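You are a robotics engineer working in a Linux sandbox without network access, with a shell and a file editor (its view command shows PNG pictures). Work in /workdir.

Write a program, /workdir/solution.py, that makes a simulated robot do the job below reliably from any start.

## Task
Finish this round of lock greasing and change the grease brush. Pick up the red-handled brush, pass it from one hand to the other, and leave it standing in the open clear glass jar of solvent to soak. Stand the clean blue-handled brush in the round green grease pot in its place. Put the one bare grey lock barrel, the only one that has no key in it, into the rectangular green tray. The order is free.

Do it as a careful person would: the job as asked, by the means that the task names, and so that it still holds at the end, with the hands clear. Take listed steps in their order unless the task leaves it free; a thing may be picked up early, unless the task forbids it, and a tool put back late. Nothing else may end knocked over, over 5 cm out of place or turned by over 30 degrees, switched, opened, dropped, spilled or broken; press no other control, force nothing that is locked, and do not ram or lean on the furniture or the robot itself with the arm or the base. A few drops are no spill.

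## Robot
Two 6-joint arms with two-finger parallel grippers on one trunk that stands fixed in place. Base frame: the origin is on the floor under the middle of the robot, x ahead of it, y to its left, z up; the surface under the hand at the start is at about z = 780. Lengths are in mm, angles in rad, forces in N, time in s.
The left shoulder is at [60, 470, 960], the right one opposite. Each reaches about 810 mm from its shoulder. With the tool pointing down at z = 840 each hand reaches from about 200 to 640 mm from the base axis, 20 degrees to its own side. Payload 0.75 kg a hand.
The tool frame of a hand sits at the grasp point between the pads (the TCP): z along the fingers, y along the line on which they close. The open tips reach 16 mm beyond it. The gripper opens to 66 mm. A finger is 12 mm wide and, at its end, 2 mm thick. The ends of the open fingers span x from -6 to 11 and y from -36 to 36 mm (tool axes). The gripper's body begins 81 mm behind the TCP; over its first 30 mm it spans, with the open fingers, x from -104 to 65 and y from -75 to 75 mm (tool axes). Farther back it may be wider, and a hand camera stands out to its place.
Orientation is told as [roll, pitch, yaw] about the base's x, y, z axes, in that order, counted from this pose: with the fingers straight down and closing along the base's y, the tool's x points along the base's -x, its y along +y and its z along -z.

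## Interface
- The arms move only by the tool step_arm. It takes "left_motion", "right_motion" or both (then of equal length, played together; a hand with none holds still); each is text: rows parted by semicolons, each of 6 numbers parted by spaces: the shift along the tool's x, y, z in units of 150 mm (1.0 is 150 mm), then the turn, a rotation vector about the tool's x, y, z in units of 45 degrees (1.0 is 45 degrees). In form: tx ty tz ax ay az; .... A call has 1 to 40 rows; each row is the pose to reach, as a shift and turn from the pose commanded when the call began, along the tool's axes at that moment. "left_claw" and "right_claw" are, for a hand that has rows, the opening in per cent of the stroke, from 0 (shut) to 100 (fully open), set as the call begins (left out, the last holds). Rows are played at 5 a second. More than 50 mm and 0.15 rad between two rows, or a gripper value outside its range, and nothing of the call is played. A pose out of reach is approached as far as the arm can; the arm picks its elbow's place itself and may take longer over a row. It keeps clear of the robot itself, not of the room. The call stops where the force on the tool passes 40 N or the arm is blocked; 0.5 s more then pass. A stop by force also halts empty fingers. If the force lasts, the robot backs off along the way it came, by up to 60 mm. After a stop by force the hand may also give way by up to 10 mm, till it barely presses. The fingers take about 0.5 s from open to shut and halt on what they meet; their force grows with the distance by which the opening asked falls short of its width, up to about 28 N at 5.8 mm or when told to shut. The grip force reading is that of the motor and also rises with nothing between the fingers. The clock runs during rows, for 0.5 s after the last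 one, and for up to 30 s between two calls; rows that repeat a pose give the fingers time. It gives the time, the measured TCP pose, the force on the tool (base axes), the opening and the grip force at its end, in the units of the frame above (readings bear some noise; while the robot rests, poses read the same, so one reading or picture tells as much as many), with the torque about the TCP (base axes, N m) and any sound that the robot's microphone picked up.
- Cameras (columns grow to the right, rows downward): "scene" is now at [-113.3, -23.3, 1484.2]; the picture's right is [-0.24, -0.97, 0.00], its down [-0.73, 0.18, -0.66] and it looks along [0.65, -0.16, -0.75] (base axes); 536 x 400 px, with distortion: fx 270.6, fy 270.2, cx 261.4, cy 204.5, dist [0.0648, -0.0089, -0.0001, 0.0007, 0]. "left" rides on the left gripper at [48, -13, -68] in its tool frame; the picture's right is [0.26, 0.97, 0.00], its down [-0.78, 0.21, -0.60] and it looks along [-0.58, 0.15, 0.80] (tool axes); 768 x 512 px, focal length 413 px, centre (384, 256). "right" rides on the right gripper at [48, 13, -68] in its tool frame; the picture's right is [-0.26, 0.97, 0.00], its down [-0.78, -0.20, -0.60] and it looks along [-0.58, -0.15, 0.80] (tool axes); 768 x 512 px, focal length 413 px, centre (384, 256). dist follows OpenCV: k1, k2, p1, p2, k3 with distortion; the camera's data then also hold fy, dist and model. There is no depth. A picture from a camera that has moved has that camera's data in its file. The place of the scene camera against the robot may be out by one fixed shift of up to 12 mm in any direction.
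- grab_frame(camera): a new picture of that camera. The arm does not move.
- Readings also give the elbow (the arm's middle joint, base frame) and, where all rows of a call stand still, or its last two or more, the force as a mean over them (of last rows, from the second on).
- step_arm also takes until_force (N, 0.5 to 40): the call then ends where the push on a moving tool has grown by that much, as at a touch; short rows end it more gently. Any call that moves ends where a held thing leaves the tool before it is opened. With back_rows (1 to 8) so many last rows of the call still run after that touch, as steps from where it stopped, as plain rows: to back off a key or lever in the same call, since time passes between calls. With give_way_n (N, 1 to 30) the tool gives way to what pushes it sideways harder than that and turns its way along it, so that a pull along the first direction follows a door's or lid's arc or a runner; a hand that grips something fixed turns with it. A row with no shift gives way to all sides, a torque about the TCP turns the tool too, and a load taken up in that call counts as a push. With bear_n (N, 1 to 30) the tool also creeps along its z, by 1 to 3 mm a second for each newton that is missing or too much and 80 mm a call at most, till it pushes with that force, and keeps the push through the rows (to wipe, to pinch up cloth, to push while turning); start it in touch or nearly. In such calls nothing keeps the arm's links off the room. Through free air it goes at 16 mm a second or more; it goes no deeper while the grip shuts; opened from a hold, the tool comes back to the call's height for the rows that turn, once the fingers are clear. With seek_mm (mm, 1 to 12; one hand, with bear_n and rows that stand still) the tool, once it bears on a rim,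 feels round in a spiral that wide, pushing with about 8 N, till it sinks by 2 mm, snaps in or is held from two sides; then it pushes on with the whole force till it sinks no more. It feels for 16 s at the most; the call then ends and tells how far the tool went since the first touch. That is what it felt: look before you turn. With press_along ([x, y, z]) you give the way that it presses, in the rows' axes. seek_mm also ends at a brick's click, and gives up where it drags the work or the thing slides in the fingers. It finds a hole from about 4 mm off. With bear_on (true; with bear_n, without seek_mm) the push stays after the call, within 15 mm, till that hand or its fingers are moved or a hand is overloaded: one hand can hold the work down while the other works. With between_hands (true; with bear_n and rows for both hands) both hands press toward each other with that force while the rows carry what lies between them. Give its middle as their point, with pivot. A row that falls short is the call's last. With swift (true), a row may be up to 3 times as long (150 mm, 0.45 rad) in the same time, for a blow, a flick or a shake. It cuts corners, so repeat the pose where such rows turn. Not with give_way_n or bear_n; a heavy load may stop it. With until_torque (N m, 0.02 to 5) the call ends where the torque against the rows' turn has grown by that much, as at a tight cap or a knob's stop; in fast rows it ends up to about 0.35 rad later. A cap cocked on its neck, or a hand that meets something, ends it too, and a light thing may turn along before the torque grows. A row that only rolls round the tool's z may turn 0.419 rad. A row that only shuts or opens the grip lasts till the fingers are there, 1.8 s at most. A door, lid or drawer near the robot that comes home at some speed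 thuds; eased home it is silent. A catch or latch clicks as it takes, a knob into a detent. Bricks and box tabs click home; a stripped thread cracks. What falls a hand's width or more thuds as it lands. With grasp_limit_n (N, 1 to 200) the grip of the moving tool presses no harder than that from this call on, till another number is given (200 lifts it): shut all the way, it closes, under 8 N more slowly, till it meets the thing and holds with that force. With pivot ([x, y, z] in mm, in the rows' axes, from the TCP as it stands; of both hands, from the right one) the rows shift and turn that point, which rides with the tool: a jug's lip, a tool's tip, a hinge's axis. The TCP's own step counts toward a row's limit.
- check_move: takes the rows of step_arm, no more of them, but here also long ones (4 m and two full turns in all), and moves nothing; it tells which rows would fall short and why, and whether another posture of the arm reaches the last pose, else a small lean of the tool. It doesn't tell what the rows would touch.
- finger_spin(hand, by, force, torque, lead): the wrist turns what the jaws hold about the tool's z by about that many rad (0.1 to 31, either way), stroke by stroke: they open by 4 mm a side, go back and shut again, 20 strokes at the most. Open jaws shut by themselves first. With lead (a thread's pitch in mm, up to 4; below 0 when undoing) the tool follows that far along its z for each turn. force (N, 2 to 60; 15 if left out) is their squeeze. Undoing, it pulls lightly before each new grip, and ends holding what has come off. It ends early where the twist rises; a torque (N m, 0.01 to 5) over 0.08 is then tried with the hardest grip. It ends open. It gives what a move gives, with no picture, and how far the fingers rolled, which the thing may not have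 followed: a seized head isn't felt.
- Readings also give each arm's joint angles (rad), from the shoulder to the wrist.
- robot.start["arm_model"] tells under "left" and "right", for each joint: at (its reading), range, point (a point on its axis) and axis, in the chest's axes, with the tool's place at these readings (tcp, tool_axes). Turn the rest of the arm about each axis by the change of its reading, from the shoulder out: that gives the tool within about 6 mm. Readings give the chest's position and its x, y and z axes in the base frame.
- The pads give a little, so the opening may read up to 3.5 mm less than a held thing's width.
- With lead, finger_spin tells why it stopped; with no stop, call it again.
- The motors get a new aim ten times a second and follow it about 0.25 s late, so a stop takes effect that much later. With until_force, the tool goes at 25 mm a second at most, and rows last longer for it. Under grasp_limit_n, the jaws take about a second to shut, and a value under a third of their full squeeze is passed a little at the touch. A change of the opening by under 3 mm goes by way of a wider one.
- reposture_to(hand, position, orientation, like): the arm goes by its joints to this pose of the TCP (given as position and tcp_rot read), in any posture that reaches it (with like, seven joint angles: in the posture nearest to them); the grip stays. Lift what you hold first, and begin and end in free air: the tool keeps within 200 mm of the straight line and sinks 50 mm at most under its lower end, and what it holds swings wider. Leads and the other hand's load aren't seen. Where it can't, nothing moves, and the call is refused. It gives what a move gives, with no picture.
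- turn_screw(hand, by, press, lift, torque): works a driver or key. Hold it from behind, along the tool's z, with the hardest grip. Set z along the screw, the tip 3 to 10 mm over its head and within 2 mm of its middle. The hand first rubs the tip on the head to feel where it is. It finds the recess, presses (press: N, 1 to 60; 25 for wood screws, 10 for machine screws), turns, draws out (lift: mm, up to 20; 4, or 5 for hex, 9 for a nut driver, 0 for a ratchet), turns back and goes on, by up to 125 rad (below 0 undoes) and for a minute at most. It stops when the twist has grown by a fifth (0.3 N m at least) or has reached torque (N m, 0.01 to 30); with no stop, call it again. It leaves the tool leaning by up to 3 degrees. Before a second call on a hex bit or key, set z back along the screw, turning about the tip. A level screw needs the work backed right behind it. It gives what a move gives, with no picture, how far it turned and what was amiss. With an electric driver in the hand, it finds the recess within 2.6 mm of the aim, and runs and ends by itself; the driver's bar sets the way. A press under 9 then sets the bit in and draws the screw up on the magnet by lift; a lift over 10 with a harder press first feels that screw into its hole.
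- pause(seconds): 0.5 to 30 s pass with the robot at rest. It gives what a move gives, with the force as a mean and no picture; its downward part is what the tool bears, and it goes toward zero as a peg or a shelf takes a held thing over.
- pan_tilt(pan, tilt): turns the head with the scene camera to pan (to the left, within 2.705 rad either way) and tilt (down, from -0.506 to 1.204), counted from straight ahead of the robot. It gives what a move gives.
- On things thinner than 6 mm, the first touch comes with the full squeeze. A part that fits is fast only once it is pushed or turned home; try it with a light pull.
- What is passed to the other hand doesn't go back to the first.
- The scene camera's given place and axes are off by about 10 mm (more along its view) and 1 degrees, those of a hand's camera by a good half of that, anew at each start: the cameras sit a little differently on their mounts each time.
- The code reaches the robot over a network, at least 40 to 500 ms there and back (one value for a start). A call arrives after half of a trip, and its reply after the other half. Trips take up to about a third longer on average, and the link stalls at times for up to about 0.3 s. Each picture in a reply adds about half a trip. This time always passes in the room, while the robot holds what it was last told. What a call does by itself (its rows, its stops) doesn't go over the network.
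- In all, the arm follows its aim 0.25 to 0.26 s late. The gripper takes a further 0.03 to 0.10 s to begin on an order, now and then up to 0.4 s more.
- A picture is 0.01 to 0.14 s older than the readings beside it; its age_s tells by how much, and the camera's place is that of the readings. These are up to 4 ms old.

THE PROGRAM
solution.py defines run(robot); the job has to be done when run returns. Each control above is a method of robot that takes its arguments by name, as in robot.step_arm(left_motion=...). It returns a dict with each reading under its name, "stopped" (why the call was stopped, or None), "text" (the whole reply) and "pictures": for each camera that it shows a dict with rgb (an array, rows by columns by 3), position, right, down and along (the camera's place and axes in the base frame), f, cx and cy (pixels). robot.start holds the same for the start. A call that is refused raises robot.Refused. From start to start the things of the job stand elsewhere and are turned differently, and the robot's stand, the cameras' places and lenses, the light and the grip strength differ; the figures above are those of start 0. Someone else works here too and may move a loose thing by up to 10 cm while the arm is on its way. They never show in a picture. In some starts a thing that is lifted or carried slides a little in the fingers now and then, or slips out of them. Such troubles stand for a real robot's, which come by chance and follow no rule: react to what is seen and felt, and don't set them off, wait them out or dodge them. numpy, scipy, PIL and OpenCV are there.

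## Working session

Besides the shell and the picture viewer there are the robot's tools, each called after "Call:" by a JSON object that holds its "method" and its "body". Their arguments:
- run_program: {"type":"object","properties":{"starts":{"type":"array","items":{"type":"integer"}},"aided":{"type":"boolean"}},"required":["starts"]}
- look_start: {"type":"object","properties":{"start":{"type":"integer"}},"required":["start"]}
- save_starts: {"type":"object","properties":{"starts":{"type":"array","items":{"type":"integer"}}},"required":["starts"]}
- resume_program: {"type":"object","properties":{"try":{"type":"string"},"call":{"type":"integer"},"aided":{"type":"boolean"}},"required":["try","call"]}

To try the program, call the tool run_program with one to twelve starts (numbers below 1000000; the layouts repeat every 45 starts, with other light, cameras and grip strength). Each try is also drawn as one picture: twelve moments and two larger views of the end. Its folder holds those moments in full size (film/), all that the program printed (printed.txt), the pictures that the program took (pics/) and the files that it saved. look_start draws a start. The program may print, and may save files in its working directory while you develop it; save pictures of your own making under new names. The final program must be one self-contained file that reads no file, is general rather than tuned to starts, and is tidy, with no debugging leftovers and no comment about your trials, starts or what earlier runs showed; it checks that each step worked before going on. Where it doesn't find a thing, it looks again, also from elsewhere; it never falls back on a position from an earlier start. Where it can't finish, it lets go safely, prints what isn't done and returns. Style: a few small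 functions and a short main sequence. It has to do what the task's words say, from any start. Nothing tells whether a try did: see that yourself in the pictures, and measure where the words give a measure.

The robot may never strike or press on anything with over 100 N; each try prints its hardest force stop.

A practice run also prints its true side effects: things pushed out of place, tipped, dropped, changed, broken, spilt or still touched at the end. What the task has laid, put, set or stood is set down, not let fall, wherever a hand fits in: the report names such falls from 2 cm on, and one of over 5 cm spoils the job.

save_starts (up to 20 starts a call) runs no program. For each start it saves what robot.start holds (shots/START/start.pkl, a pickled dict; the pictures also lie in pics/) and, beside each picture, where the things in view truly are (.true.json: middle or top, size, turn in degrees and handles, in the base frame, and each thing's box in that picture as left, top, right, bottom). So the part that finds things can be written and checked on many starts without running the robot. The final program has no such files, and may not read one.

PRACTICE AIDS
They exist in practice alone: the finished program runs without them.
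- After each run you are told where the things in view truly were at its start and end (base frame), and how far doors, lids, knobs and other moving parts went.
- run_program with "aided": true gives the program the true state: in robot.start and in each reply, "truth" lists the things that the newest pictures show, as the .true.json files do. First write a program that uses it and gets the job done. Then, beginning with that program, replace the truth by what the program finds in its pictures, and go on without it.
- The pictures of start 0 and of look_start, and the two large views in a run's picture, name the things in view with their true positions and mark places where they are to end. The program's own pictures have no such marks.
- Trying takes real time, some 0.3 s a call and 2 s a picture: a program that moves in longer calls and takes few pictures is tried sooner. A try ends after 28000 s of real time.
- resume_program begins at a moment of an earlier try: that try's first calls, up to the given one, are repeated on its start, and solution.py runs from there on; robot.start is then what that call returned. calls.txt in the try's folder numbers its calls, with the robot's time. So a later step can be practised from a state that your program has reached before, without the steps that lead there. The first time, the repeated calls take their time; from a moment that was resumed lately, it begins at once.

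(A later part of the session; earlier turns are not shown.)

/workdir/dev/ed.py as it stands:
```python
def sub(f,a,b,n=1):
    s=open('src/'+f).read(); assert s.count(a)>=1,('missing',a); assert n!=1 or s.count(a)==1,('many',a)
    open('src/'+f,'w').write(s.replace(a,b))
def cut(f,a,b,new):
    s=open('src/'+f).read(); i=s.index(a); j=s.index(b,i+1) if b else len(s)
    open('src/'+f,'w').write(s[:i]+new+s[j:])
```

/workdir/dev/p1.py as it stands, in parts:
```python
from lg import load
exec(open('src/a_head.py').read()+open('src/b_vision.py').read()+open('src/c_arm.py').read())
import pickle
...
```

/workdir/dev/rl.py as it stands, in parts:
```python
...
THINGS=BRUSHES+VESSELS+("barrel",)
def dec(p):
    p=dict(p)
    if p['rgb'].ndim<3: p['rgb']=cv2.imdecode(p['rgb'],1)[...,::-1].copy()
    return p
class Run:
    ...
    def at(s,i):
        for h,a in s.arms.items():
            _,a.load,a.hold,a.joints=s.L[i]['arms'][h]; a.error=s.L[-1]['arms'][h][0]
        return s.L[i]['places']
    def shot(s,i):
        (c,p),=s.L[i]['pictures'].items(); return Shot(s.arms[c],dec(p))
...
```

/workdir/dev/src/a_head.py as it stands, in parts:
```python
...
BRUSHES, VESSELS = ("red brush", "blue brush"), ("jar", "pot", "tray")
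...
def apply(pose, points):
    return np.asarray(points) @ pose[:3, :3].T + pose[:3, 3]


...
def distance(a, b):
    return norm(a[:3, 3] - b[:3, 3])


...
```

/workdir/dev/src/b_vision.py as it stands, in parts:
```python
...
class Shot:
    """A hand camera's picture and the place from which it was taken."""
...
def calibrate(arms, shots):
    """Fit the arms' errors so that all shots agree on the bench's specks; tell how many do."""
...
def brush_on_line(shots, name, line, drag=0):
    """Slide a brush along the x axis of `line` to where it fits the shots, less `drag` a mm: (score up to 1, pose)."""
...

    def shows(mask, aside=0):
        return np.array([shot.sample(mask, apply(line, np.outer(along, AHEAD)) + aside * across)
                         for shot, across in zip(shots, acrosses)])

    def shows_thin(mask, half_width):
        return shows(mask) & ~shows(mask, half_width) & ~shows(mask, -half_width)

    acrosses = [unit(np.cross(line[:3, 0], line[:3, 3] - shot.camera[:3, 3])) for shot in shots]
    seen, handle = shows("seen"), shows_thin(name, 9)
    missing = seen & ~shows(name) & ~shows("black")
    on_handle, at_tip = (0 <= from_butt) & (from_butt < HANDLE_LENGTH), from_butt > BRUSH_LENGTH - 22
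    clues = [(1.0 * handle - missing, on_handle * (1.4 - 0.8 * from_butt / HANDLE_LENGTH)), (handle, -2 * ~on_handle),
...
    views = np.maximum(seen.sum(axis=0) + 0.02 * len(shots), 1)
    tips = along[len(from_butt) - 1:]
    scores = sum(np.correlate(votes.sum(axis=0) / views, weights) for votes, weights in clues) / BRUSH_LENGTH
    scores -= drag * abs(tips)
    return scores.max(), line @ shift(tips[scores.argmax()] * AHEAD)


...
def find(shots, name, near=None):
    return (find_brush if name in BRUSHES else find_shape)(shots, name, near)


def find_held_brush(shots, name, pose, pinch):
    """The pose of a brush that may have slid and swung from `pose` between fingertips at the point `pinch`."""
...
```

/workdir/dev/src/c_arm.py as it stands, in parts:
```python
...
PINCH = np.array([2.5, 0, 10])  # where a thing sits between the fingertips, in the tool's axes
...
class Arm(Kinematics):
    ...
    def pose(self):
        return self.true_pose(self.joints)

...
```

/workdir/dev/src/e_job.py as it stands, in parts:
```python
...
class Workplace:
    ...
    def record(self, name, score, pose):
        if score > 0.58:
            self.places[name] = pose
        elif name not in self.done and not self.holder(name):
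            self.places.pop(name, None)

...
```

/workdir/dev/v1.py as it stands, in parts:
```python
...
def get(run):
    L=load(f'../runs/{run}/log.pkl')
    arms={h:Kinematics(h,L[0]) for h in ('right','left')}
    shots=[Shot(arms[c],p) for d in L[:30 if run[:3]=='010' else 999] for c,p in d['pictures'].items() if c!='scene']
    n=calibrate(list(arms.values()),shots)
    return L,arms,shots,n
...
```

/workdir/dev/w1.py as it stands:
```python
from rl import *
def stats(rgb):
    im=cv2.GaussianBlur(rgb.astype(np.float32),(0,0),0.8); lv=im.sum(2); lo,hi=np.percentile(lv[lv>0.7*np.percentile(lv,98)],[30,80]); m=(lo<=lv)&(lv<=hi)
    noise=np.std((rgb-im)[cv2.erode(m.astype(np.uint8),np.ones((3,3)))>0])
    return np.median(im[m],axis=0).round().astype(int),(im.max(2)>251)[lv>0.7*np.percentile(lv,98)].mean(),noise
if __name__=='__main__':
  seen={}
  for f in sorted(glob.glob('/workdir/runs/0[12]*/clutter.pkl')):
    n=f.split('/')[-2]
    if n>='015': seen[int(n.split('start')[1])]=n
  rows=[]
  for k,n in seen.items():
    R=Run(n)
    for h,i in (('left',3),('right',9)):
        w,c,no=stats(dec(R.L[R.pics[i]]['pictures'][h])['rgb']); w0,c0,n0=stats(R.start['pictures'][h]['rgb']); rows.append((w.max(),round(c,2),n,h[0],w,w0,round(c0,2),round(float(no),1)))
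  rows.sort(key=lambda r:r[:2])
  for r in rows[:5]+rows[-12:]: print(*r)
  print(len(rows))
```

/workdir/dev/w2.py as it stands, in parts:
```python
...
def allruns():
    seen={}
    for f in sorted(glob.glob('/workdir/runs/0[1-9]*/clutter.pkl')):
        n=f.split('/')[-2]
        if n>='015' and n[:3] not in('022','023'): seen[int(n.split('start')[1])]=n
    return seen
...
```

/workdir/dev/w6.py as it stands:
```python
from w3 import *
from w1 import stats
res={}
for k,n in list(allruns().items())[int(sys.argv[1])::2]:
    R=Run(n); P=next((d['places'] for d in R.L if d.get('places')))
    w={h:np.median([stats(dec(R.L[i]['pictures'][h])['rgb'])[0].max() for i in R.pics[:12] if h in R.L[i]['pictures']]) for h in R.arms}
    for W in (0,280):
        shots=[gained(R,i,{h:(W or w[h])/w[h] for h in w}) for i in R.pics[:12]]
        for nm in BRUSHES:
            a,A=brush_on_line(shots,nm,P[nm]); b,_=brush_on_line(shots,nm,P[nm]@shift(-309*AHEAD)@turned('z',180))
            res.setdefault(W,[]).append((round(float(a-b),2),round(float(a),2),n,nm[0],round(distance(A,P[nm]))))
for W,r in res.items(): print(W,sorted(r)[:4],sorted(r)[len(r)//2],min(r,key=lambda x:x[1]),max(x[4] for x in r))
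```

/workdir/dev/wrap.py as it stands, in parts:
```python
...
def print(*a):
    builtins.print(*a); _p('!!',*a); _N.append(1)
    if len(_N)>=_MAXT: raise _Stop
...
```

View /workdir/pics/m1.png

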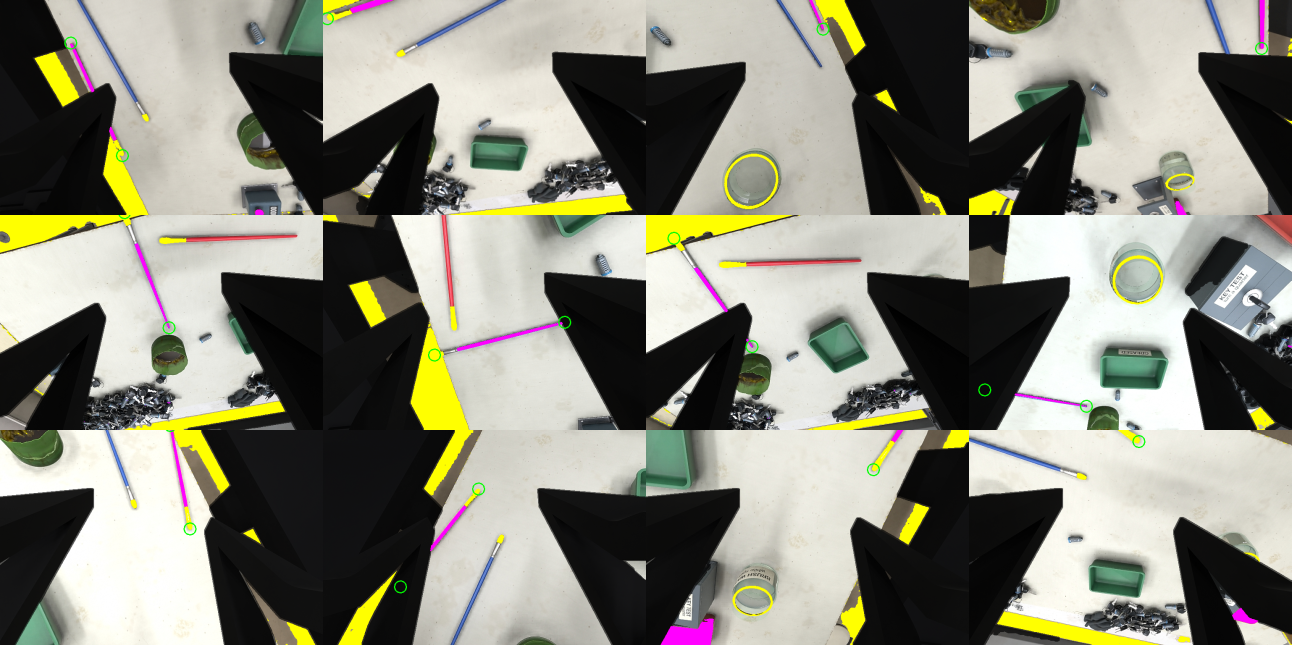

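```bash
cd /workdir/dev; cat > /tmp/e.py <<'E'
from ed import *
sub('b_vision.py','''    missing = seen''','''    bristles = shows_thin("bristles", 14) & (shows("pale", 14) | shows("pale", -14))
    missing = seen''')
sub('b_vision.py','(shows_thin("bristles", 14) - shows("pale") / 2,','(bristles - shows("pale") / 2,')
sub('e_job.py','        if score > 0.58:','        if score > (0.48 if name in BRUSHES else 0.58):')
E
PYTHONPATH=. python3 /tmp/e.py; export OMP_NUM_THREADS=1 OPENBLAS_NUM_THREADS=1; (python3 w6.py 0 & python3 w6.py 1; wait) | cut -c1-210; cat v2.py; cat > w7.py <<'E'
"""replay every logged refind with the present code and compare with what was found then"""
from w2 import *
import re
out={}
for k,n in list(allruns().items())[int(sys.argv[1])::2]:
    if n<'019': continue
    R=Run(n); pics=[]; cache={i:R.shot(i) for i in R.pics[:3]+R.pics[6:9]}
    for l in open(f'/workdir/runs/{n}/out.txt'):
        if ' PIC ' in l and 'scene' not in l: pics.append(int(l.split()[0]))
        m=re.match(r'  find (\w+(?: brush)?) (\d) (\S+)',l)
        if m:
            name,c=m[1],int(m[2]); i=pics[-1]; old=R.L[i]['places'][name]; new=R.L[i+1]['places'][name]
            s,P=find([R.shot(j) for j in pics[-c:]],name,old); out.setdefault((name,c),[]).append((round(float(s),2),float(m[3]),round(distance(P,new)),n[4:],i))
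        if l.startswith('  hold'):
            i=pics[-1]; R.at(i); a=next(a for a in R.arms.values() if a.load); H=inv(a.pose)@find_held_brush([R.shot(i)],a.load,a.pose@a.hold,apply(a.pose,PINCH))
            out.setdefault(('held',1),[]).append((1,1,round(distance(H,R.L[i+1]['arms'][a.name][2])),n[4:],i))
for k,v in out.items(): print(k,len(v),'low',sorted(v)[:2],'off',sorted(v,key=lambda x:-x[2])[:2])
E
(python3 w7.py 0 & python3 w7.py 1; wait)
```

```text
0 [(0.05, 0.8, '020_start43', 'b', 1), (0.16, 0.6, '018_start18', 'r', 0), (0.17, 0.87, '024_start185', 'b', 0), (0.17, 0.91, '021_start41', 'r', 0)] (0.29, 0.94, '019_start31', 'b', 0) (0.16, 0.6, '018_start18
280 [(0.03, 0.83, '017_start7', 'r', 0), (0.05, 0.79, '020_start43', 'b', 1), (0.16, 0.6, '018_start18', 'r', 0), (0.17, 0.86, '024_start185', 'b', 0)] (0.28, 0.94, '024_start196', 'b', 0) (0.16, 0.6, '018_star
0 [(0.12, 0.78, '017_start3', 'r', 1), (0.2, 0.87, '024_start220', 'r', 0), (0.2, 0.89, '016_start5', 'b', 0), (0.21, 0.88, '021_start40', 'r', 0)] (0.29, 0.93, '024_start220', 'b', 0) (0.12, 0.78, '017_start3'
280 [(0.12, 0.78, '017_start3', 'r', 1), (0.16, 0.85, '016_start5', 'b', 0), (0.21, 0.87, '021_start40', 'r', 0), (0.21, 0.88, '024_start220', 'r', 0)] (0.28, 0.93, '019_start24', 'b', 0) (0.12, 0.78, '017_star
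from rl import *
TN={'red brush':'grease brush','blue brush':'clean brush','jar':'wash jar','pot':'grease pot'}
def tru(R,i,n):
    for k in range(i,-1,-1):
        for t in R.L[k].get('truth') or []:
            if t['name']==TN[n]: return t
for nm in sys.argv[1:]:
    R=Run(nm)
    pl=next(d['places'] for d in R.L if d.get('places'))
    off=np.mean([pl[n][:2,3]-tru(R,30,n)['centre'][:2] for n in ('jar','pot')],axis=0)
    for i in R.pics:
        R.at(i); sh=None
        cam=list(R.L[i]['pictures'])[0]
        a=R.arms['left' if cam=='right' else 'right']
        if a.load in BRUSHES and a.pose[0,3]>330:
            sh=R.shot(i); t=tru(R,i,a.load)
            old=a.pose@a.hold
            def err(P):
                el=np.degrees(np.arcsin(np.clip((t['foot_top_z'][1]-t['foot_top_z'][0]-5*np.hypot(*P[:2,0]))/261,0,1)))
                return f"{apply(P,[-130.5,0,0])-t['centre']-np.r_[off,0]} {(np.degrees(np.arctan2(P[1,0],P[0,0]))-t['yaw']+180)%360-180:.0f} {abs(np.degrees(np.arcsin(-P[2,0])))-el:.0f}"
            t0=time.time()
            res=[find_held_brush([sh],a.load,a.pose@shift(PINCH)@turned('y',p)@shift(-PINCH)@a.hold@shift([s,0,0]),apply(a.pose,PINCH)) for s,p in ((0,0),(15,15),(-15,-15))]
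            print(nm,i,a.load[:3],'old',err(old),'| new',*[err(P)+' |' for P in res],f'{(time.time()-t0)/3:.1f}s')
('barrel', 1) 40 low [(0.54, 0.46, 3, 'start31', 37), (0.81, 0.82, 0, 'start189', 37)] off [(0.54, 0.46, 3, 'start31', 37), (0.82, 0.83, 2, 'start20', 37)]
('tray', 1) 36 low [(0.82, 0.8, 3, 'start31', 53), (0.89, 0.89, 2, 'start222', 52)] off [(0.82, 0.8, 3, 'start31', 53), (0.91, 0.91, 3, 'start32', 70)]
('red brush', 1) 19 low [(0.79, 0.79, 0, 'start22', 104), (0.8, 0.76, 1, 'start219', 79)] off [(0.8, 0.76, 1, 'start219', 79), (0.81, 0.77, 0, 'start23', 76)]
('held', 1) 97 low [(1, 1, 0, 'start185', 286), (1, 1, 0, 'start185', 301)] off [(1, 1, 4, 'start32', 146), (1, 1, 2, 'start27', 127)]
('jar', 1) 38 low [(0.64, 0.64, 0, 'start20', 119), (0.67, 0.67, 0, 'start20', 109)] off [(0.72, 0.72, 1, 'start36', 144), (0.85, 0.85, 0, 'start23', 110)]
('red brush', 3) 19 low [(0.69, 0.65, 0, 'start207', 165), (0.7, 0.69, 0, 'start22', 161)] off [(0.75, 0.72, 2, 'start34', 159), (0.76, 0.75, 2, 'start185', 326)]
('blue brush', 1) 19 low [(0.67, 0.65, 0, 'start23', 141), (0.67, 0.67, 1, 'start185', 333)] off [(0.67, 0.67, 1, 'start185', 333), (0.73, 0.69, 1, 'start196', 133)]
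('pot', 1) 40 low [(0.67, 0.67, 0, 'start23', 166), (0.72, 0.73, 1, 'start41', 159)] off [(0.97, 0.97, 1, 'start25', 171), (0.78, 0.78, 1, 'start36', 192)]
('blue brush', 3) 19 low [(0.72, 0.69, 0, 'start23', 182), (0.72, 0.71, 0, 'start185', 371)] off [(0.76, 0.74, 2, 'start20', 179), (0.82, 0.79, 1, 'start22', 209)]
('jar', 2) 20 low [(0.18, 0.18, 149, 'start27', 67), (0.18, 0.18, 153, 'start27', 35)] off [(0.3, 0.3, 248, 'start22', 34), (0.3, 0.3, 248, 'start22', 65)]
('pot', 2) 20 low [(0.14, 0.14, 45, 'start31', 76), (0.14, 0.14, 46, 'start31', 35)] off [(0.14, 0.14, 47, 'start31', 140), (0.14, 0.14, 46, 'start31', 35)]
('tray', 2) 20 low [(0.14, 0.14, 202, 'start22', 65), (0.14, 0.14, 202, 'start22', 102)] off [(0.14, 0.14, 255, 'start25', 34), (0.14, 0.14, 255, 'start25', 74)]
('pot', 2) 26 low [(0.14, 0.14, 39, 'start8', 72), (0.14, 0.14, 42, 'start8', 34)] off [(0.14, 0.14, 42, 'start8', 34), (0.14, 0.14, 42, 'start8', 135)]
('jar', 2) 26 low [(0.19, 0.19, 177, 'start8', 72), (0.19, 0.19, 188, 'start8', 34)] off [(0.19, 0.19, 188, 'start8', 34), (0.19, 0.19, 177, 'start8', 72)]
('tray', 2) 26 low [(0.14, 0.14, 186, 'start26', 66), (0.14, 0.14, 186, 'start28', 65)] off [(0.14, 0.14, 209, 'start8', 34), (0.14, 0.14, 209, 'start8', 72)]
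('barrel', 1) 49 low [(0.72, 0.61, 0, 'start220', 36), (0.74, 0.65, 3, 'start40', 36)] off [(0.74, 0.65, 3, 'start40', 36), (0.81, 0.63, 2, 'start24', 36)]
('tray', 1) 37 low [(0.86, 0.85, 0, 'start218', 52), (0.86, 0.86, 2, 'start37', 52)] off [(0.9, 0.9, 3, 'start8', 52), (0.87, 0.86, 2, 'start24', 82)]
('red brush', 1) 18 low [(0.79, 0.79, 0, 'start30', 105), (0.81, 0.77, 0, 'start26', 107)] off [(0.83, 0.8, 1, 'start21', 107), (0.84, 0.8, 1, 'start191', 111)]
('held', 1) 92 low [(1, 1, 0, 'start188', 92), (1, 1, 0, 'start188', 153)] off [(1, 1, 2, 'start37', 118), (1, 1, 2, 'start44', 149)]
('jar', 1) 36 low [(0.61, 0.62, 0, 'start37', 118), (0.64, 0.65, 0, 'start24', 150)] off [(0.7, 0.7, 1, 'start28', 149), (0.64, 0.65, 1, 'start35', 148)]
('red brush', 3) 18 low [(0.66, 0.62, 1, 'start21', 166), (0.67, 0.66, 0, 'start26', 164)] off [(0.68, 0.68, 5, 'start30', 164), (0.84, 0.74, 3, 'start24', 164)]
('blue brush', 1) 30 low [(0.6, 0.57, 4, 'start24', 176), (0.6, 0.57, 4, 'start24', 266)] off [(0.6, 0.57, 4, 'start24', 176), (0.6, 0.57, 4, 'start24', 266)]
('pot', 1) 37 low [(0.71, 0.7, 0, 'start191', 196), (0.72, 0.73, 0, 'start33', 199)] off [(0.9, 0.85, 1, 'start8', 162), (0.93, 0.93, 1, 'start37', 156)]
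('blue brush', 3) 18 low [(0.72, 0.69, 0, 'start37', 179), (0.73, 0.69, 0, 'start188', 175)] off [(0.76, 0.73, 3, 'start40', 248), (0.74, 0.72, 1, 'start30', 210)]
```

```bash
cd /workdir/dev; cat > /tmp/e.py <<'E'
from ed import *
sub('b_vision.py','''    bristles = shows_thin("bristles", 14) & (shows("pale", 14) | shows("pale", -14))
''','')
sub('b_vision.py','(bristles - shows("pale") / 2,','(shows_thin("bristles", 14) - shows("pale") / 2,')
E
PYTHONPATH=. python3 /tmp/e.py; cat > w8.py <<'E'
"""calibration under more exposure, less exposure with grain, and blur"""
from w3 import *
from w1 import stats
rng=np.random.default_rng(0)
for k,n in list(allruns().items())[int(sys.argv[1])::10]:
    R=Run(n); P=next((d['places'] for d in R.L if d.get('places'))); o=n[4:]
    pics=[(h,dec(p)) for i in R.pics[:12] for h,p in R.L[i]['pictures'].items()]
    w={h:np.median([stats(p['rgb'])[0].max() for c,p in pics if c==h]) for h in R.arms}
    for W,blur,grain in ((285,0.01,0),(140,0.01,3),(200,1.2,2)):
        for a in R.arms.values(): a.error=a.error*0; a.hidden=0
        shots=[Shot(R.arms[h],dict(p,rgb=np.clip(cv2.GaussianBlur(p['rgb']*(W/w[h]),(0,0),blur)+grain*rng.standard_normal((512,768,3)),0,255).round().astype(np.uint8))) for h,p in pics]
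        c=calibrate([R.arms['left'],R.arms['right']],shots); r=[find(shots,nm) for nm in THINGS]
        o+=f' | {c} '+' '.join(f'{s*100:.0f}' for s,_ in r)+f' d{max(distance(p,P.get(nm,p)) for nm,(_,p) in zip(THINGS,r)):.0f}'
    print(o,flush=True)
E
export OMP_NUM_THREADS=1 OPENBLAS_NUM_THREADS=1; (python3 w8.py 0 & python3 w8.py 5; wait)
```

```text
start0 | 1108 96 88 88 88 92 73 d2 | 870 96 89 89 94 94 77 d2 | 1129 96 81 92 87 94 77 d2
start38 | 283 93 91 85 92 89 82 d1 | 691 97 94 85 91 92 82 d1 | 985 97 91 81 90 90 80 d1
start16 | 981 94 93 87 92 89 77 d2 | 1181 94 94 88 92 92 81 d2 | 1311 94 94 86 89 91 80 d3
start12 | 405 95 95 86 94 85 81 d3 | 811 96 95 83 94 93 81 d1 | 1041 96 94 85 93 92 81 d3
start19 | 145 27 24 63 84 89 44 d22 | 856 93 85 90 89 95 77 d2 | 1058 93 80 90 87 94 80 d2
start25 | 1155 92 90 81 96 93 76 d1 | 1042 92 91 82 96 95 76 d3 | 1243 93 85 85 95 94 78 d2
start30 | 739 92 84 89 94 92 77 d3 | 1223 93 87 88 94 93 79 d3 | 1332 93 80 85 92 93 79 d3
start34 | 350 96 90 73 92 92 60 d2 | 665 95 92 81 94 93 79 d2 | 824 95 93 81 90 92 79 d1
start40 | 381 72 44 67 88 90 65 d9 | 1005 96 90 86 92 94 78 d2 | 1196 96 86 89 90 92 78 d1
start185 | 809 92 87 81 94 86 75 d2 | 690 97 87 80 94 84 51 d2 | 998 97 88 78 93 84 55 d3
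start203 | 558 96 91 80 88 96 79 d2 | 1295 97 91 80 88 96 76 d1 | 1369 97 88 77 86 95 78 d2
start222 | 441 96 90 73 84 95 79 d1 | 1173 96 93 81 85 96 79 d2 | 1323 96 90 74 82 95 80 d2
```

```bash
cd /workdir/dev; cat build.sh; wc -l src/*.py; cat src/a_head.py src/b_vision.py
```

```text
#!/bin/sh
cd /workdir/dev; cat src/*.py > sol.py
if [ "$1" = final ]; then cp sol.py ../solution.py; else cat sol.py wrap.py $1 > ../solution.py; fi
python3 -c "import ast;ast.parse(open('/workdir/solution.py').read())"; wc -l sol.py
  148 src/a_head.py
  314 src/b_vision.py
  177 src/c_arm.py
  109 src/d_plan.py
  380 src/e_job.py
 1128 total
"""Change the grease brush and put the bare lock barrel into the green tray.

Lengths are in mm and poses are 4 x 4 matrices in the base frame. The hand cameras
survey the bench, which also calibrates the soft arms. Each thing is looked at again
just before it is touched, and each result is checked in new pictures.
"""
import itertools
from collections import Counter
from contextlib import suppress

import cv2
import numpy as np
from numpy.linalg import inv, norm
from scipy.optimize import least_squares
from scipy.spatial.transform import Rotation

BENCH = 780.0
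AHEAD, LEFT, UP = np.eye(3)

# The things. A brush's pose lies at its bristle tip, with x pointing out of the bristles.
BRUSH_LENGTH, HANDLE_LENGTH = 261, 213
BRUSHES, VESSELS = ("red brush", "blue brush"), ("jar", "pot", "tray")
HEIGHT = {"jar": 82, "pot": 66, "tray": 35}
RADIUS = {"jar": 40, "pot": 43}
TIP_OFFSET = {"jar": 28, "pot": 21}  # how far off the middle a brush's tip is set down; grease narrows the pot
LEAN = {"jar": 31, "pot": 40}  # degrees at which that brush all but rests on the far rim
TRAY_HALF = np.array([70, 50])

# The arms.
UPPER_ARM, ELBOW_BEND, FOREARM, HAND = 305.85, 0.196, 300.0, 199.7
JOINT_LOW = np.array([-1.0, -1.7, 0.52, -2.9, 0.3, -2.95])
JOINT_HIGH = np.array([2.0, 1.2, 2.9, 2.9, 2.12, 2.95])
# Likely errors: joint offsets, shoulder shift, camera shift and camera turn.
ERROR_SIZE = np.r_[np.radians([1, 0.5, 0.7, 3, 1.5, 2]), [2.5] * 3, [3] * 3, np.radians([0.4] * 3)]


class Trouble(Exception):
    """A step did not work out."""


class Stopped(Trouble):
    """A move ended early."""


# ---------------------------------------------------------------- geometry

def shift(offset):
    pose = np.eye(4)
    pose[:3, 3] = offset
    return pose


def turn(axis, angle):
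    """The pose that turns by `angle` rad about the axis "x", "y" or "z"."""
    i, j = {"x": (1, 2), "y": (2, 0), "z": (0, 1)}[axis]
    pose = np.eye(4)
    pose[i, i] = pose[j, j] = np.cos(angle)
    pose[j, i] = np.sin(angle)
    pose[i, j] = -pose[j, i]
    return pose


def pose_of(position, rotation):
    pose = shift(position)
    pose[:3, :3] = rotation.as_matrix()
    return pose


def unit(vector):
    return vector / norm(vector)


def frame(position, x, z):
    """The pose with this x axis whose z axis comes nearest to `z`."""
    pose, y = shift(position), unit(np.cross(z, x))
    pose[:3, :3] = np.c_[unit(x), y, np.cross(unit(x), y)]
    return pose


def apply(pose, points):
    return np.asarray(points) @ pose[:3, :3].T + pose[:3, 3]


def rotvec(pose):
    return Rotation.from_matrix(pose[:3, :3]).as_rotvec()


def distance(a, b):
    return norm(a[:3, 3] - b[:3, 3])


def camera_pose(picture):
    axes = np.c_[picture["right"], picture["down"], picture["along"]]
    return pose_of(picture["position"], Rotation.from_matrix(axes))


DOWN = turn("y", np.pi)


class Kinematics:
    """One arm's geometry, as its motors read it and as it truly is."""

    def __init__(self, name, start):
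        self.name, self.side = name, 1 if name == "right" else -1
        self.shoulder = np.array([60.0, -470.0 * self.side, 960.0])
        self.mount = inv(self.pose_in(start)) @ camera_pose(start["pictures"][name])
        self.error = np.zeros(len(ERROR_SIZE))

    def pose_in(self, reply):
        rotation = Rotation.from_euler("xyz", reply[self.name + "_tcp_rot"])
        return pose_of(reply[self.name + "_position"], rotation) @ DOWN

    def elbow(self, q):
        upper = shift(self.shoulder) @ turn("z", self.side * q[0]) @ turn("y", q[1] + ELBOW_BEND)
        return upper @ shift(UPPER_ARM * UP) @ turn("y", q[2] - ELBOW_BEND)

    def read_pose(self, q):
        wrist = turn("z", self.side * q[3]) @ turn("y", q[4]) @ turn("z", self.side * q[5])
        return self.elbow(q) @ shift(FOREARM * UP) @ wrist @ shift(HAND * UP)

    def read_joints(self, pose):
        x, y, z = wrist = apply(pose, -HAND * UP) - self.shoulder
        span = min(norm(wrist), UPPER_ARM + FOREARM - 0.01)
        heading, slope = np.arctan2(y, x), np.arctan2(np.hypot(x, y), z)
        upper = slope - np.arccos((UPPER_ARM**2 + span**2 - FOREARM**2) / (2 * UPPER_ARM * span))
        fore = slope + np.arccos((FOREARM**2 + span**2 - UPPER_ARM**2) / (2 * FOREARM * span))
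        m = turn("y", -fore) @ turn("z", -heading) @ pose
        return np.array([self.side * heading, upper - ELBOW_BEND, fore - upper + ELBOW_BEND,
                         self.side * np.arctan2(m[1, 2], m[0, 2]), np.arccos(np.clip(m[2, 2], -1, 1)),
                         self.side * np.arctan2(m[2, 1], -m[2, 0])])

    def true_pose(self, q):
        return shift(self.error[6:9]) @ self.read_pose(q + self.error[:6])

    def true_camera(self, q):
        twist = pose_of([0, 0, 0], Rotation.from_rotvec(self.error[12:]))
        return self.true_pose(q) @ shift(self.error[9:12]) @ self.mount @ twist

    def joints_for(self, pose):
        """The joint readings that truly put the tool at `pose`."""
        return self.read_joints(shift(-self.error[6:9]) @ pose) - self.error[:6]

    def slack(self, *poses):
        """How far the joints stay from their ends, in rad; not above 0 unless one posture reaches all the poses."""
        q = np.array([self.joints_for(pose) for pose in poses])
        return min(np.min(q - JOINT_LOW), np.min(JOINT_HIGH - q), 1.2 - np.ptp(q, axis=0).max())


# ---------------------------------------------------------------- seeing

MAP_CORNER, MAP_SIZE = np.array([200, -600]), np.array([640, 1200])


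def opened(mask, size):
    disc = cv2.getStructuringElement(cv2.MORPH_ELLIPSE, (size, size))
    return cv2.morphologyEx(mask.astype(np.uint8), cv2.MORPH_OPEN, disc)


def grown(mask, size):
    return cv2.dilate(mask.astype(np.uint8), np.ones((size, size))) > 0


def patches(mask, least_area):
    _, labels, stats, _ = cv2.connectedComponentsWithStats(mask.astype(np.uint8))
    return [labels == label for label in 1 + np.flatnonzero(stats[1:, cv2.CC_STAT_AREA] > least_area)]


def silhouettes(mask, content=False):
    """Fill the convex hull of each large patch in the mask; patches joined by `content` are one."""
    mask, filled = opened(mask, 3), np.zeros(mask.shape, np.uint8)
    for patch in patches(grown(mask | content, 11), 700):
        if np.sum(mask * patch) > 250:
            cv2.fillConvexPoly(filled, cv2.convexHull(cv2.findNonZero(mask * patch)), 1)
    return filled > 0


def balanced(rgb):
    """The picture with the bench as white. An overexposed bench shows its colour only where it is shaded."""
    image = cv2.GaussianBlur(rgb.astype(np.float32), (0, 0), 0.8)
    level, clipped = image.sum(axis=2), image > 248
    bright = level > 0.7 * np.percentile(level, 98)
    low, high = np.percentile(level[bright], [30, 80])
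    bench = (low <= level) & (level <= high)
    colour = np.median(image[grown(bench, 15) & bright & ~clipped.any(axis=2)], axis=0)
    image /= colour * max(np.median(image[bench], axis=0) / colour)
    return np.where(clipped, image.max(axis=2, keepdims=True), image)


def colour_masks(rgb, fingers):
    """Sort the pixels by colour. The black robot hides what is behind it, as do its `fingers` where they gleam."""
    hue, sat, val = cv2.split(cv2.cvtColor(balanced(rgb), cv2.COLOR_RGB2HSV))

    def tint(middle, spread, least_sat, least_val):
        return (abs((hue - middle + 180) % 360 - 180) < spread) & (sat > least_sat) & (val > least_val)

    red, blue, bristles = tint(354, 14, 0.4, 0.35), tint(225, 12, 0.4, 0.3), tint(42, 18, 0.15, 0.55)
    black = (val < 0.33) & (sat * val < 0.045)
    seen = np.ones(val.shape, bool)
    for patch in patches(opened(black, 5), 6000):
        seen &= ~grown(patch, 7) | red | blue
    grease = tint(45, 25, 0.35, 0.05) & (val < 0.55)
    pot, tray = silhouettes(tint(90, 22, 0.25, 0.1), grease), silhouettes(tint(150, 18, 0.27, 0.1))
    steel = tint(212, 35, 0.07, 0.2) & (val < 1) & ~grown(opened(blue & (sat > 0.5), 3), 7) & ~pot
    steel = ~grown(~grown(opened(steel, 3), 5), 5)
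    seen &= ~(steel & fingers)
    dark = opened((val < 0.38) & (sat * val < 0.06), 5) > 0
    pale = (sat < 0.25) & (val > 0.5) & ~steel & ~bristles
    bench = sum(patches(opened(pale, 9), 12000)) > 0  # small pale patches are labels and highlights
    masks = {"red brush": red, "blue brush": blue, "bristles": bristles, "yellow": tint(52, 14, 0.27, 0.55),
             "pot": pot, "tray": tray, "steel": steel, "metal": steel | black & (val < 0.25), "key": steel | dark,
             "black": black, "pale": pale, "bench": bench, "seen": seen}
    return {name: mask & seen for name, mask in masks.items()}


def differ(before, after):
    """Whether two pictures from one place differ by anything bulkier than a brush or the barrel."""
    change = cv2.GaussianBlur(np.log((after + 30.0) / (before + 30.0)), (0, 0), 1)
    return opened(abs(change - np.median(change, axis=(0, 1))).max(axis=2) > 0.1, 15).any()


class Shot:
    """A hand camera's picture and the place from which it was taken."""

    def __init__(self, arm, picture):
        self.arm, self.rgb, self.masks = arm, picture["rgb"], colour_masks(picture["rgb"], arm.hidden > 0)
        arm.hidden += np.where(self.masks["seen"], -1, 1)
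        self.lens = np.array([[picture["f"], 0, picture["cx"]], [0, picture["f"], picture["cy"]], [0, 0, 1]])
        self.joints = arm.read_joints(camera_pose(picture) @ inv(arm.mount))
        self.camera = arm.true_camera(self.joints)

    def plan_view(self, image, z, step=1):
        """The image as a map of the level plane at height z, with `step` mm a pixel."""
        plane = np.array([[step, 0, MAP_CORNER[0]], [0, step, MAP_CORNER[1]], [0, 0, z], [0, 0, 1]])
        warp = self.lens @ inv(self.camera)[:3] @ plane
        columns, rows = MAP_SIZE // step
        in_front = warp[2, 0] * np.arange(columns) + warp[2, 1] * np.arange(rows)[:, None] + warp[2, 2] > 0
        flags = cv2.INTER_LINEAR | cv2.WARP_INVERSE_MAP
        return cv2.warpPerspective(image.astype(np.float32), warp, (columns, rows), flags=flags) * in_front

    def sample(self, name, points):
        """Whether each point shows in the mask of this name."""
        pixels = apply(inv(self.camera), points) @ self.lens.T
        u, v = np.rint(pixels[:, :2] / np.maximum(pixels[:, 2:], 1)).astype(int).T
        rows, columns = self.masks[name].shape
        inside = (pixels[:, 2] > 1) & (0 <= u) & (u < columns) & (0 <= v) & (v < rows)
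        return inside & self.masks[name][v * inside, u * inside]


def specks(shot):
    """The small stains on the bench: their places, and a pattern of each one's surroundings."""
    def blur(image, sigma):
        return cv2.GaussianBlur(image, (0, 0), sigma)

    grey = np.log(shot.rgb.astype(np.float32) @ np.float32([0.2, 0.3, 0.5]) + 8)
    smooth, box = blur(grey, 1), np.ones((13, 13))
    ground = cv2.morphologyEx(smooth, cv2.MORPH_CLOSE, np.ones((9, 9)))
    top = cv2.dilate(ground, box)
    plain = (top - cv2.erode(smooth, box) < 0.3) & (top - cv2.erode(ground, box) < 0.07)
    plain = shot.plan_view(plain & (smooth > np.percentile(smooth, 90) - 0.45), BENCH)
    flat = shot.plan_view(grey, BENCH) * plain
    wide, fine = (blur(flat, sigma) / (blur(plain, sigma) + 1e-6) for sigma in (3.5, 1))
    dark = (wide - fine) * (plain > 0.99)
    peaks = (dark == cv2.dilate(dark, np.ones((9, 9)))) & (dark > 0.005) & ~grown(plain < 0.99, 5)
    spots = np.argwhere(peaks)[np.argsort(-dark[peaks])[:200], ::-1]
    soft = np.pad(np.tanh(blur(dark, 1.5) / 0.004), 24)
    patterns = np.reshape([soft[y:y + 49:2, x:x + 49:2] for x, y in spots], (-1, 25, 25))
    patterns[:, 10:15, 10:15] = 0
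    patterns = patterns.reshape(-1, 625)
    places = np.c_[spots + MAP_CORNER, np.full(len(spots), BENCH)]
    return places, patterns / (norm(patterns, axis=1, keepdims=True) + 1e-9)


def shared_specks(shots):
    """For each speck that two shots show: the two shots' numbers and their rays to it."""
    found = [specks(shot) for shot in shots]
    for i, j in itertools.combinations([k for k in range(len(shots)) if len(found[k][0])], 2):
        likeness = found[i][1] @ found[j][1].T * (norm(found[i][0][:, None] - found[j][0], axis=2) < 90)
        for a in np.argsort(-likeness.max(axis=1))[:25]:
            b = likeness[a].argmax()
            if likeness[a, b] > 0.42 and likeness[:, b].argmax() == a:
                yield (i, j), [apply(inv(shots[k].camera), found[k][0][n]) for k, n in ((i, a), (j, b))]


def calibrate(arms, shots):
    """Fit the arms' errors so that all shots agree on the bench's specks; tell how many do."""
    matches = list(shared_specks(shots))
    if not matches:
        return 0
    pairs, rays = map(np.array, zip(*matches))

    def gaps(errors):
        for arm, error in zip(arms, errors.reshape(2, -1)):
            arm.error = error * ERROR_SIZE
        for shot in shots:
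            shot.camera = shot.arm.true_camera(shot.joints)
        cameras = np.array([shot.camera for shot in shots])[pairs]
        along = np.einsum("nkij,nkj->nki", cameras[..., :3, :3], rays)
        hits = cameras[..., :2, 3] + along[..., :2] * (BENCH - cameras[..., 2:3, 3]) / along[..., 2:]
        return hits[:, 0] - hits[:, 1]

    errors = np.concatenate([arm.error / ERROR_SIZE for arm in arms])
    for tolerance in (10, 10, 10, 2, 2, 2):
        weights = 0.4 / np.hypot(tolerance, norm(gaps(errors), axis=1, keepdims=True))
        errors = least_squares(lambda e: np.r_[(gaps(e) * weights).ravel(), e], errors, max_nfev=2).x
    return np.sum(norm(gaps(errors), axis=1) < 2)


def share(shots, name, z, step):
    """Maps of the plane at height z: the share of each spot's views that show the mask, and how sure that is."""
    def weight(masks):
        may_hide_barrel = name == "steel" and (masks["tray"] | masks["pot"]) & ~masks[name]
        return masks["seen"] - 0.8 * may_hide_barrel

    hits = sum(shot.plan_view(shot.masks[name], z, step) for shot in shots)
    views = sum(shot.plan_view(weight(shot.masks), z, step) for shot in shots)
    return hits / (views + 1e-6), views / (views + 0.02 * len(shots))


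def agreement(votes, sure, area):
    """At each spot, the mean vote over the area around it, as far as that is seen; low if it is not."""
    agreed, seen = (cv2.filter2D(image, -1, area / area.sum(), borderType=cv2.BORDER_CONSTANT)
                    for image in (votes * sure, sure))
    return (agreed + 0.4 * np.maximum(0.6 - seen, 0)) / np.maximum(0.1 + 0.9 * seen, 0.64)


def template(name, x, y):
    """How a thing looks from above, in its own axes: (mask, weight, height, area). Below 0 the mask must not show."""
    radius = np.hypot(x, y)
    if name == "jar":
        off_band = abs(radius - 32)
        return [("yellow", 1, 67, off_band < 1.2), ("yellow", -1, 67, abs(off_band - 9) < 2)]
    if name == "pot":
        return [("pot", 1, 0, radius < 40), ("pot", 1, HEIGHT[name], radius < RADIUS[name])]
    if name == "tray":
        margin = np.minimum(TRAY_HALF[0] - abs(x), TRAY_HALF[1] - abs(y))
        return [("tray", 1, 0, margin > 9), ("tray", 1, HEIGHT[name], margin > 0)]
    gap = np.maximum(abs(x) - 16.5, abs(y) - 6.5)
    alone = [("metal", -1, 6, abs(gap - 5) < 3), ("metal", -5, 6, abs(gap - 14) < 9)]
    keyless = [("key", -1, 6, (abs(x - end) < 11) & (abs(y) < 7)) for end in (-32, 32)]
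    return [("steel", 1, 6, gap < 0)] + alone + keyless


def find_shape(shots, name, near=None):
    """The best match for the jar, pot, tray or barrel, anywhere or `near` a pose: (score up to 1, pose)."""
    step = 1 if name in RADIUS else 2
    y, x = np.mgrid[-45:46, -45:46] * step
    span = [[0, 0], MAP_SIZE] if near is None else near[:2, 3] - MAP_CORNER + [[-180], [180]]
    low, high = np.clip(span, 0, MAP_SIZE).astype(int) // step
    maps = [np.array(share(shots, mask, BENCH + height, step))[:, low[1]:high[1], low[0]:high[0]]
            for mask, _, height, _ in template(name, x, y)]
    matches = []
    for yaw in [0] if name in RADIUS else np.radians(np.arange(0, 180, 5)):
        layers = template(name, x * np.cos(yaw) + y * np.sin(yaw), y * np.cos(yaw) - x * np.sin(yaw))
        scores = np.prod([agreement(votes if weight > 0 else 1 - votes, sure, area) ** abs(weight)
                          for (votes, sure), (_, weight, _, area) in zip(maps, layers)], axis=0)
        _, score, _, spot = cv2.minMaxLoc(scores)
        place = [*(MAP_CORNER + step * (low + spot)), BENCH + (6 if name == "barrel" else 0)]
        matches.append((score, shift(place) @ turn("z", yaw)))
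    return max(matches, key=lambda match: match[0])


def map_points(mask, z, step):
    spots = np.argwhere(mask)[:, ::-1] * step + MAP_CORNER
    return np.c_[spots, np.full(len(spots), z)]


def find_free_spots(shots):
    """Places with bare bench all around."""
    return map_points(~grown(share(shots, "pale", BENCH, 4)[0] < 0.5, 19)[::6, ::6], BENCH, 24)


def find_clutter(shots):
    """Points that fill whatever stands on the bench: columns past which hardly a shot sees the bench."""
    pale, points = share(shots, "pale", BENCH, 12)[0], []
    bare = opened(pale > 0.8, 9)
    past_near_edge = np.arange(bare.shape[1]) > np.median(bare.argmax(axis=1))
    within = cv2.fillConvexPoly(bare, cv2.convexHull(cv2.findNonZero(bare)), 1) > 0
    solid = within & past_near_edge & (pale < 0.35)
    for z in BENCH + np.arange(0, 200, 18):
        clear, sure = share(shots, "bench", z, 12)
        solid &= (clear < 0.22) & (sure > 0.7)
        points.append(map_points(opened(solid, 3), z, 12))
    return np.vstack(points[1:])


def streaks(shot, name):
    """The longest thin streaks of a colour, each as a pose at the camera: x aims at it, y is square to it."""
    mask = shot.masks[name] & ~grown(opened(shot.masks[name], 31), 5)
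    for _ in range(2):
        lines = cv2.HoughLines(mask.astype(np.uint8), 2, np.pi / 360, 80)
        if lines is None:
            return
        (offset, angle), pixels = lines[0, 0], np.argwhere(mask)[:, ::-1]
        pixels = pixels[abs(pixels @ [np.cos(angle), np.sin(angle)] - offset) < 16]
        mask[pixels[:, 1], pixels[:, 0]] = False
        du, dv, u, v = cv2.fitLine(pixels.astype(np.float32), cv2.DIST_HUBER, 6, 0.01, 0.001).ravel()
        to_ray = shot.camera[:3, :3] @ inv(shot.lens)
        yield frame(shot.camera[:3, 3], to_ray @ [u, v, 1], to_ray @ [du, dv, 0])


def brush_on_line(shots, name, line, drag=0):
    """Slide a brush along the x axis of `line` to where it fits the shots, less `drag` a mm: (score up to 1, pose)."""
    along, from_butt = np.arange(-360, 331), np.arange(HANDLE_LENGTH - BRUSH_LENGTH, BRUSH_LENGTH)

    def shows(mask, aside=0):
        return np.array([shot.sample(mask, apply(line, np.outer(along, AHEAD)) + aside * across)
                         for shot, across in zip(shots, acrosses)])

    def shows_thin(mask, half_width):
        return shows(mask) & ~shows(mask, half_width) & ~shows(mask, -half_width)

    acrosses = [unit(np.cross(line[:3, 0], line[:3, 3] - shot.camera[:3, 3])) for shot in shots]
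    seen, handle = shows("seen"), shows_thin(name, 9)
    missing = seen & ~shows(name) & ~shows("black")
    on_handle, at_tip = (0 <= from_butt) & (from_butt < HANDLE_LENGTH), from_butt > BRUSH_LENGTH - 22
    clues = [(1.0 * handle - missing, on_handle * (1.4 - 0.8 * from_butt / HANDLE_LENGTH)), (handle, -2 * ~on_handle),
             (shows_thin("bristles", 14) - shows("pale") / 2, 2 * at_tip - at_tip[::-1])]
    views = np.maximum(seen.sum(axis=0) + 0.02 * len(shots), 1)
    tips = along[len(from_butt) - 1:]
    scores = sum(np.correlate(votes.sum(axis=0) / views, weights) for votes, weights in clues) / BRUSH_LENGTH
    scores -= drag * abs(tips)
    return scores.max(), line @ shift(tips[scores.argmax()] * AHEAD)


def find_brush(shots, name, near=None):
    """The best match for a brush, anywhere or pointing roughly as the pose `near` does: (score up to 1, pose).

    Its line is where the planes through two streaks meet, or one of them and the plane on which it lies.
    """
    sheets = [sheet for shot in shots for sheet in streaks(shot, name)]
    if near is not None and apply(near, -BRUSH_LENGTH / 2 * AHEAD)[2] > BENCH + 14:
        sheets.append(frame(near[:3, 3], near[:3, 0], np.cross(UP, near[:3, 0])))
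    else:
        sheets.append(frame((BENCH + 4) * UP, AHEAD, LEFT))
    matches = [(0, None)]
    for sheet, other in itertools.combinations(sheets, 2):
        (eye, ray), normal = sheet[:3, [3, 0]].T, other[:3, 1]
        axis = np.cross(sheet[:3, 1], normal)
        depth = (other[:3, 3] - eye) @ normal / (ray @ normal) if abs(ray @ normal) > 0.2 else 0
        for way in (unit(axis), -unit(axis)) if 60 < depth < 900 else ():
            if way[2] < 0.3 if near is None else way @ near[:3, 0] > 0.5:
                matches.append(brush_on_line(shots, name, frame(eye + depth * ray, way, ray)))
    return max(matches, key=lambda match: match[0])


def find(shots, name, near=None):
    return (find_brush if name in BRUSHES else find_shape)(shots, name, near)


def find_held_brush(shots, name, pose, pinch):
    """The pose of a brush that may have slid and swung from `pose` between fingertips at the point `pinch`."""
    to_tip = shift((pose[:3, 3] - pinch) @ pose[:3, 0] * AHEAD)
    poses, weights = [], []
    for offset, swing in itertools.product(range(-10, 11, 2), np.radians(range(-60, 61))):
        line = pose @ inv(to_tip) @ shift(offset * UP) @ turn("y", swing) @ to_tip
        score, found = brush_on_line(shots, name, line, drag=0.003)
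        poses.append(found)
        weights.append(np.exp(60 * score - abs(offset) / 4 - 10 * abs(swing)))
    mean = np.average(poses, axis=0, weights=weights)
    return frame(*mean[:3, [3, 0, 2]].T)
```

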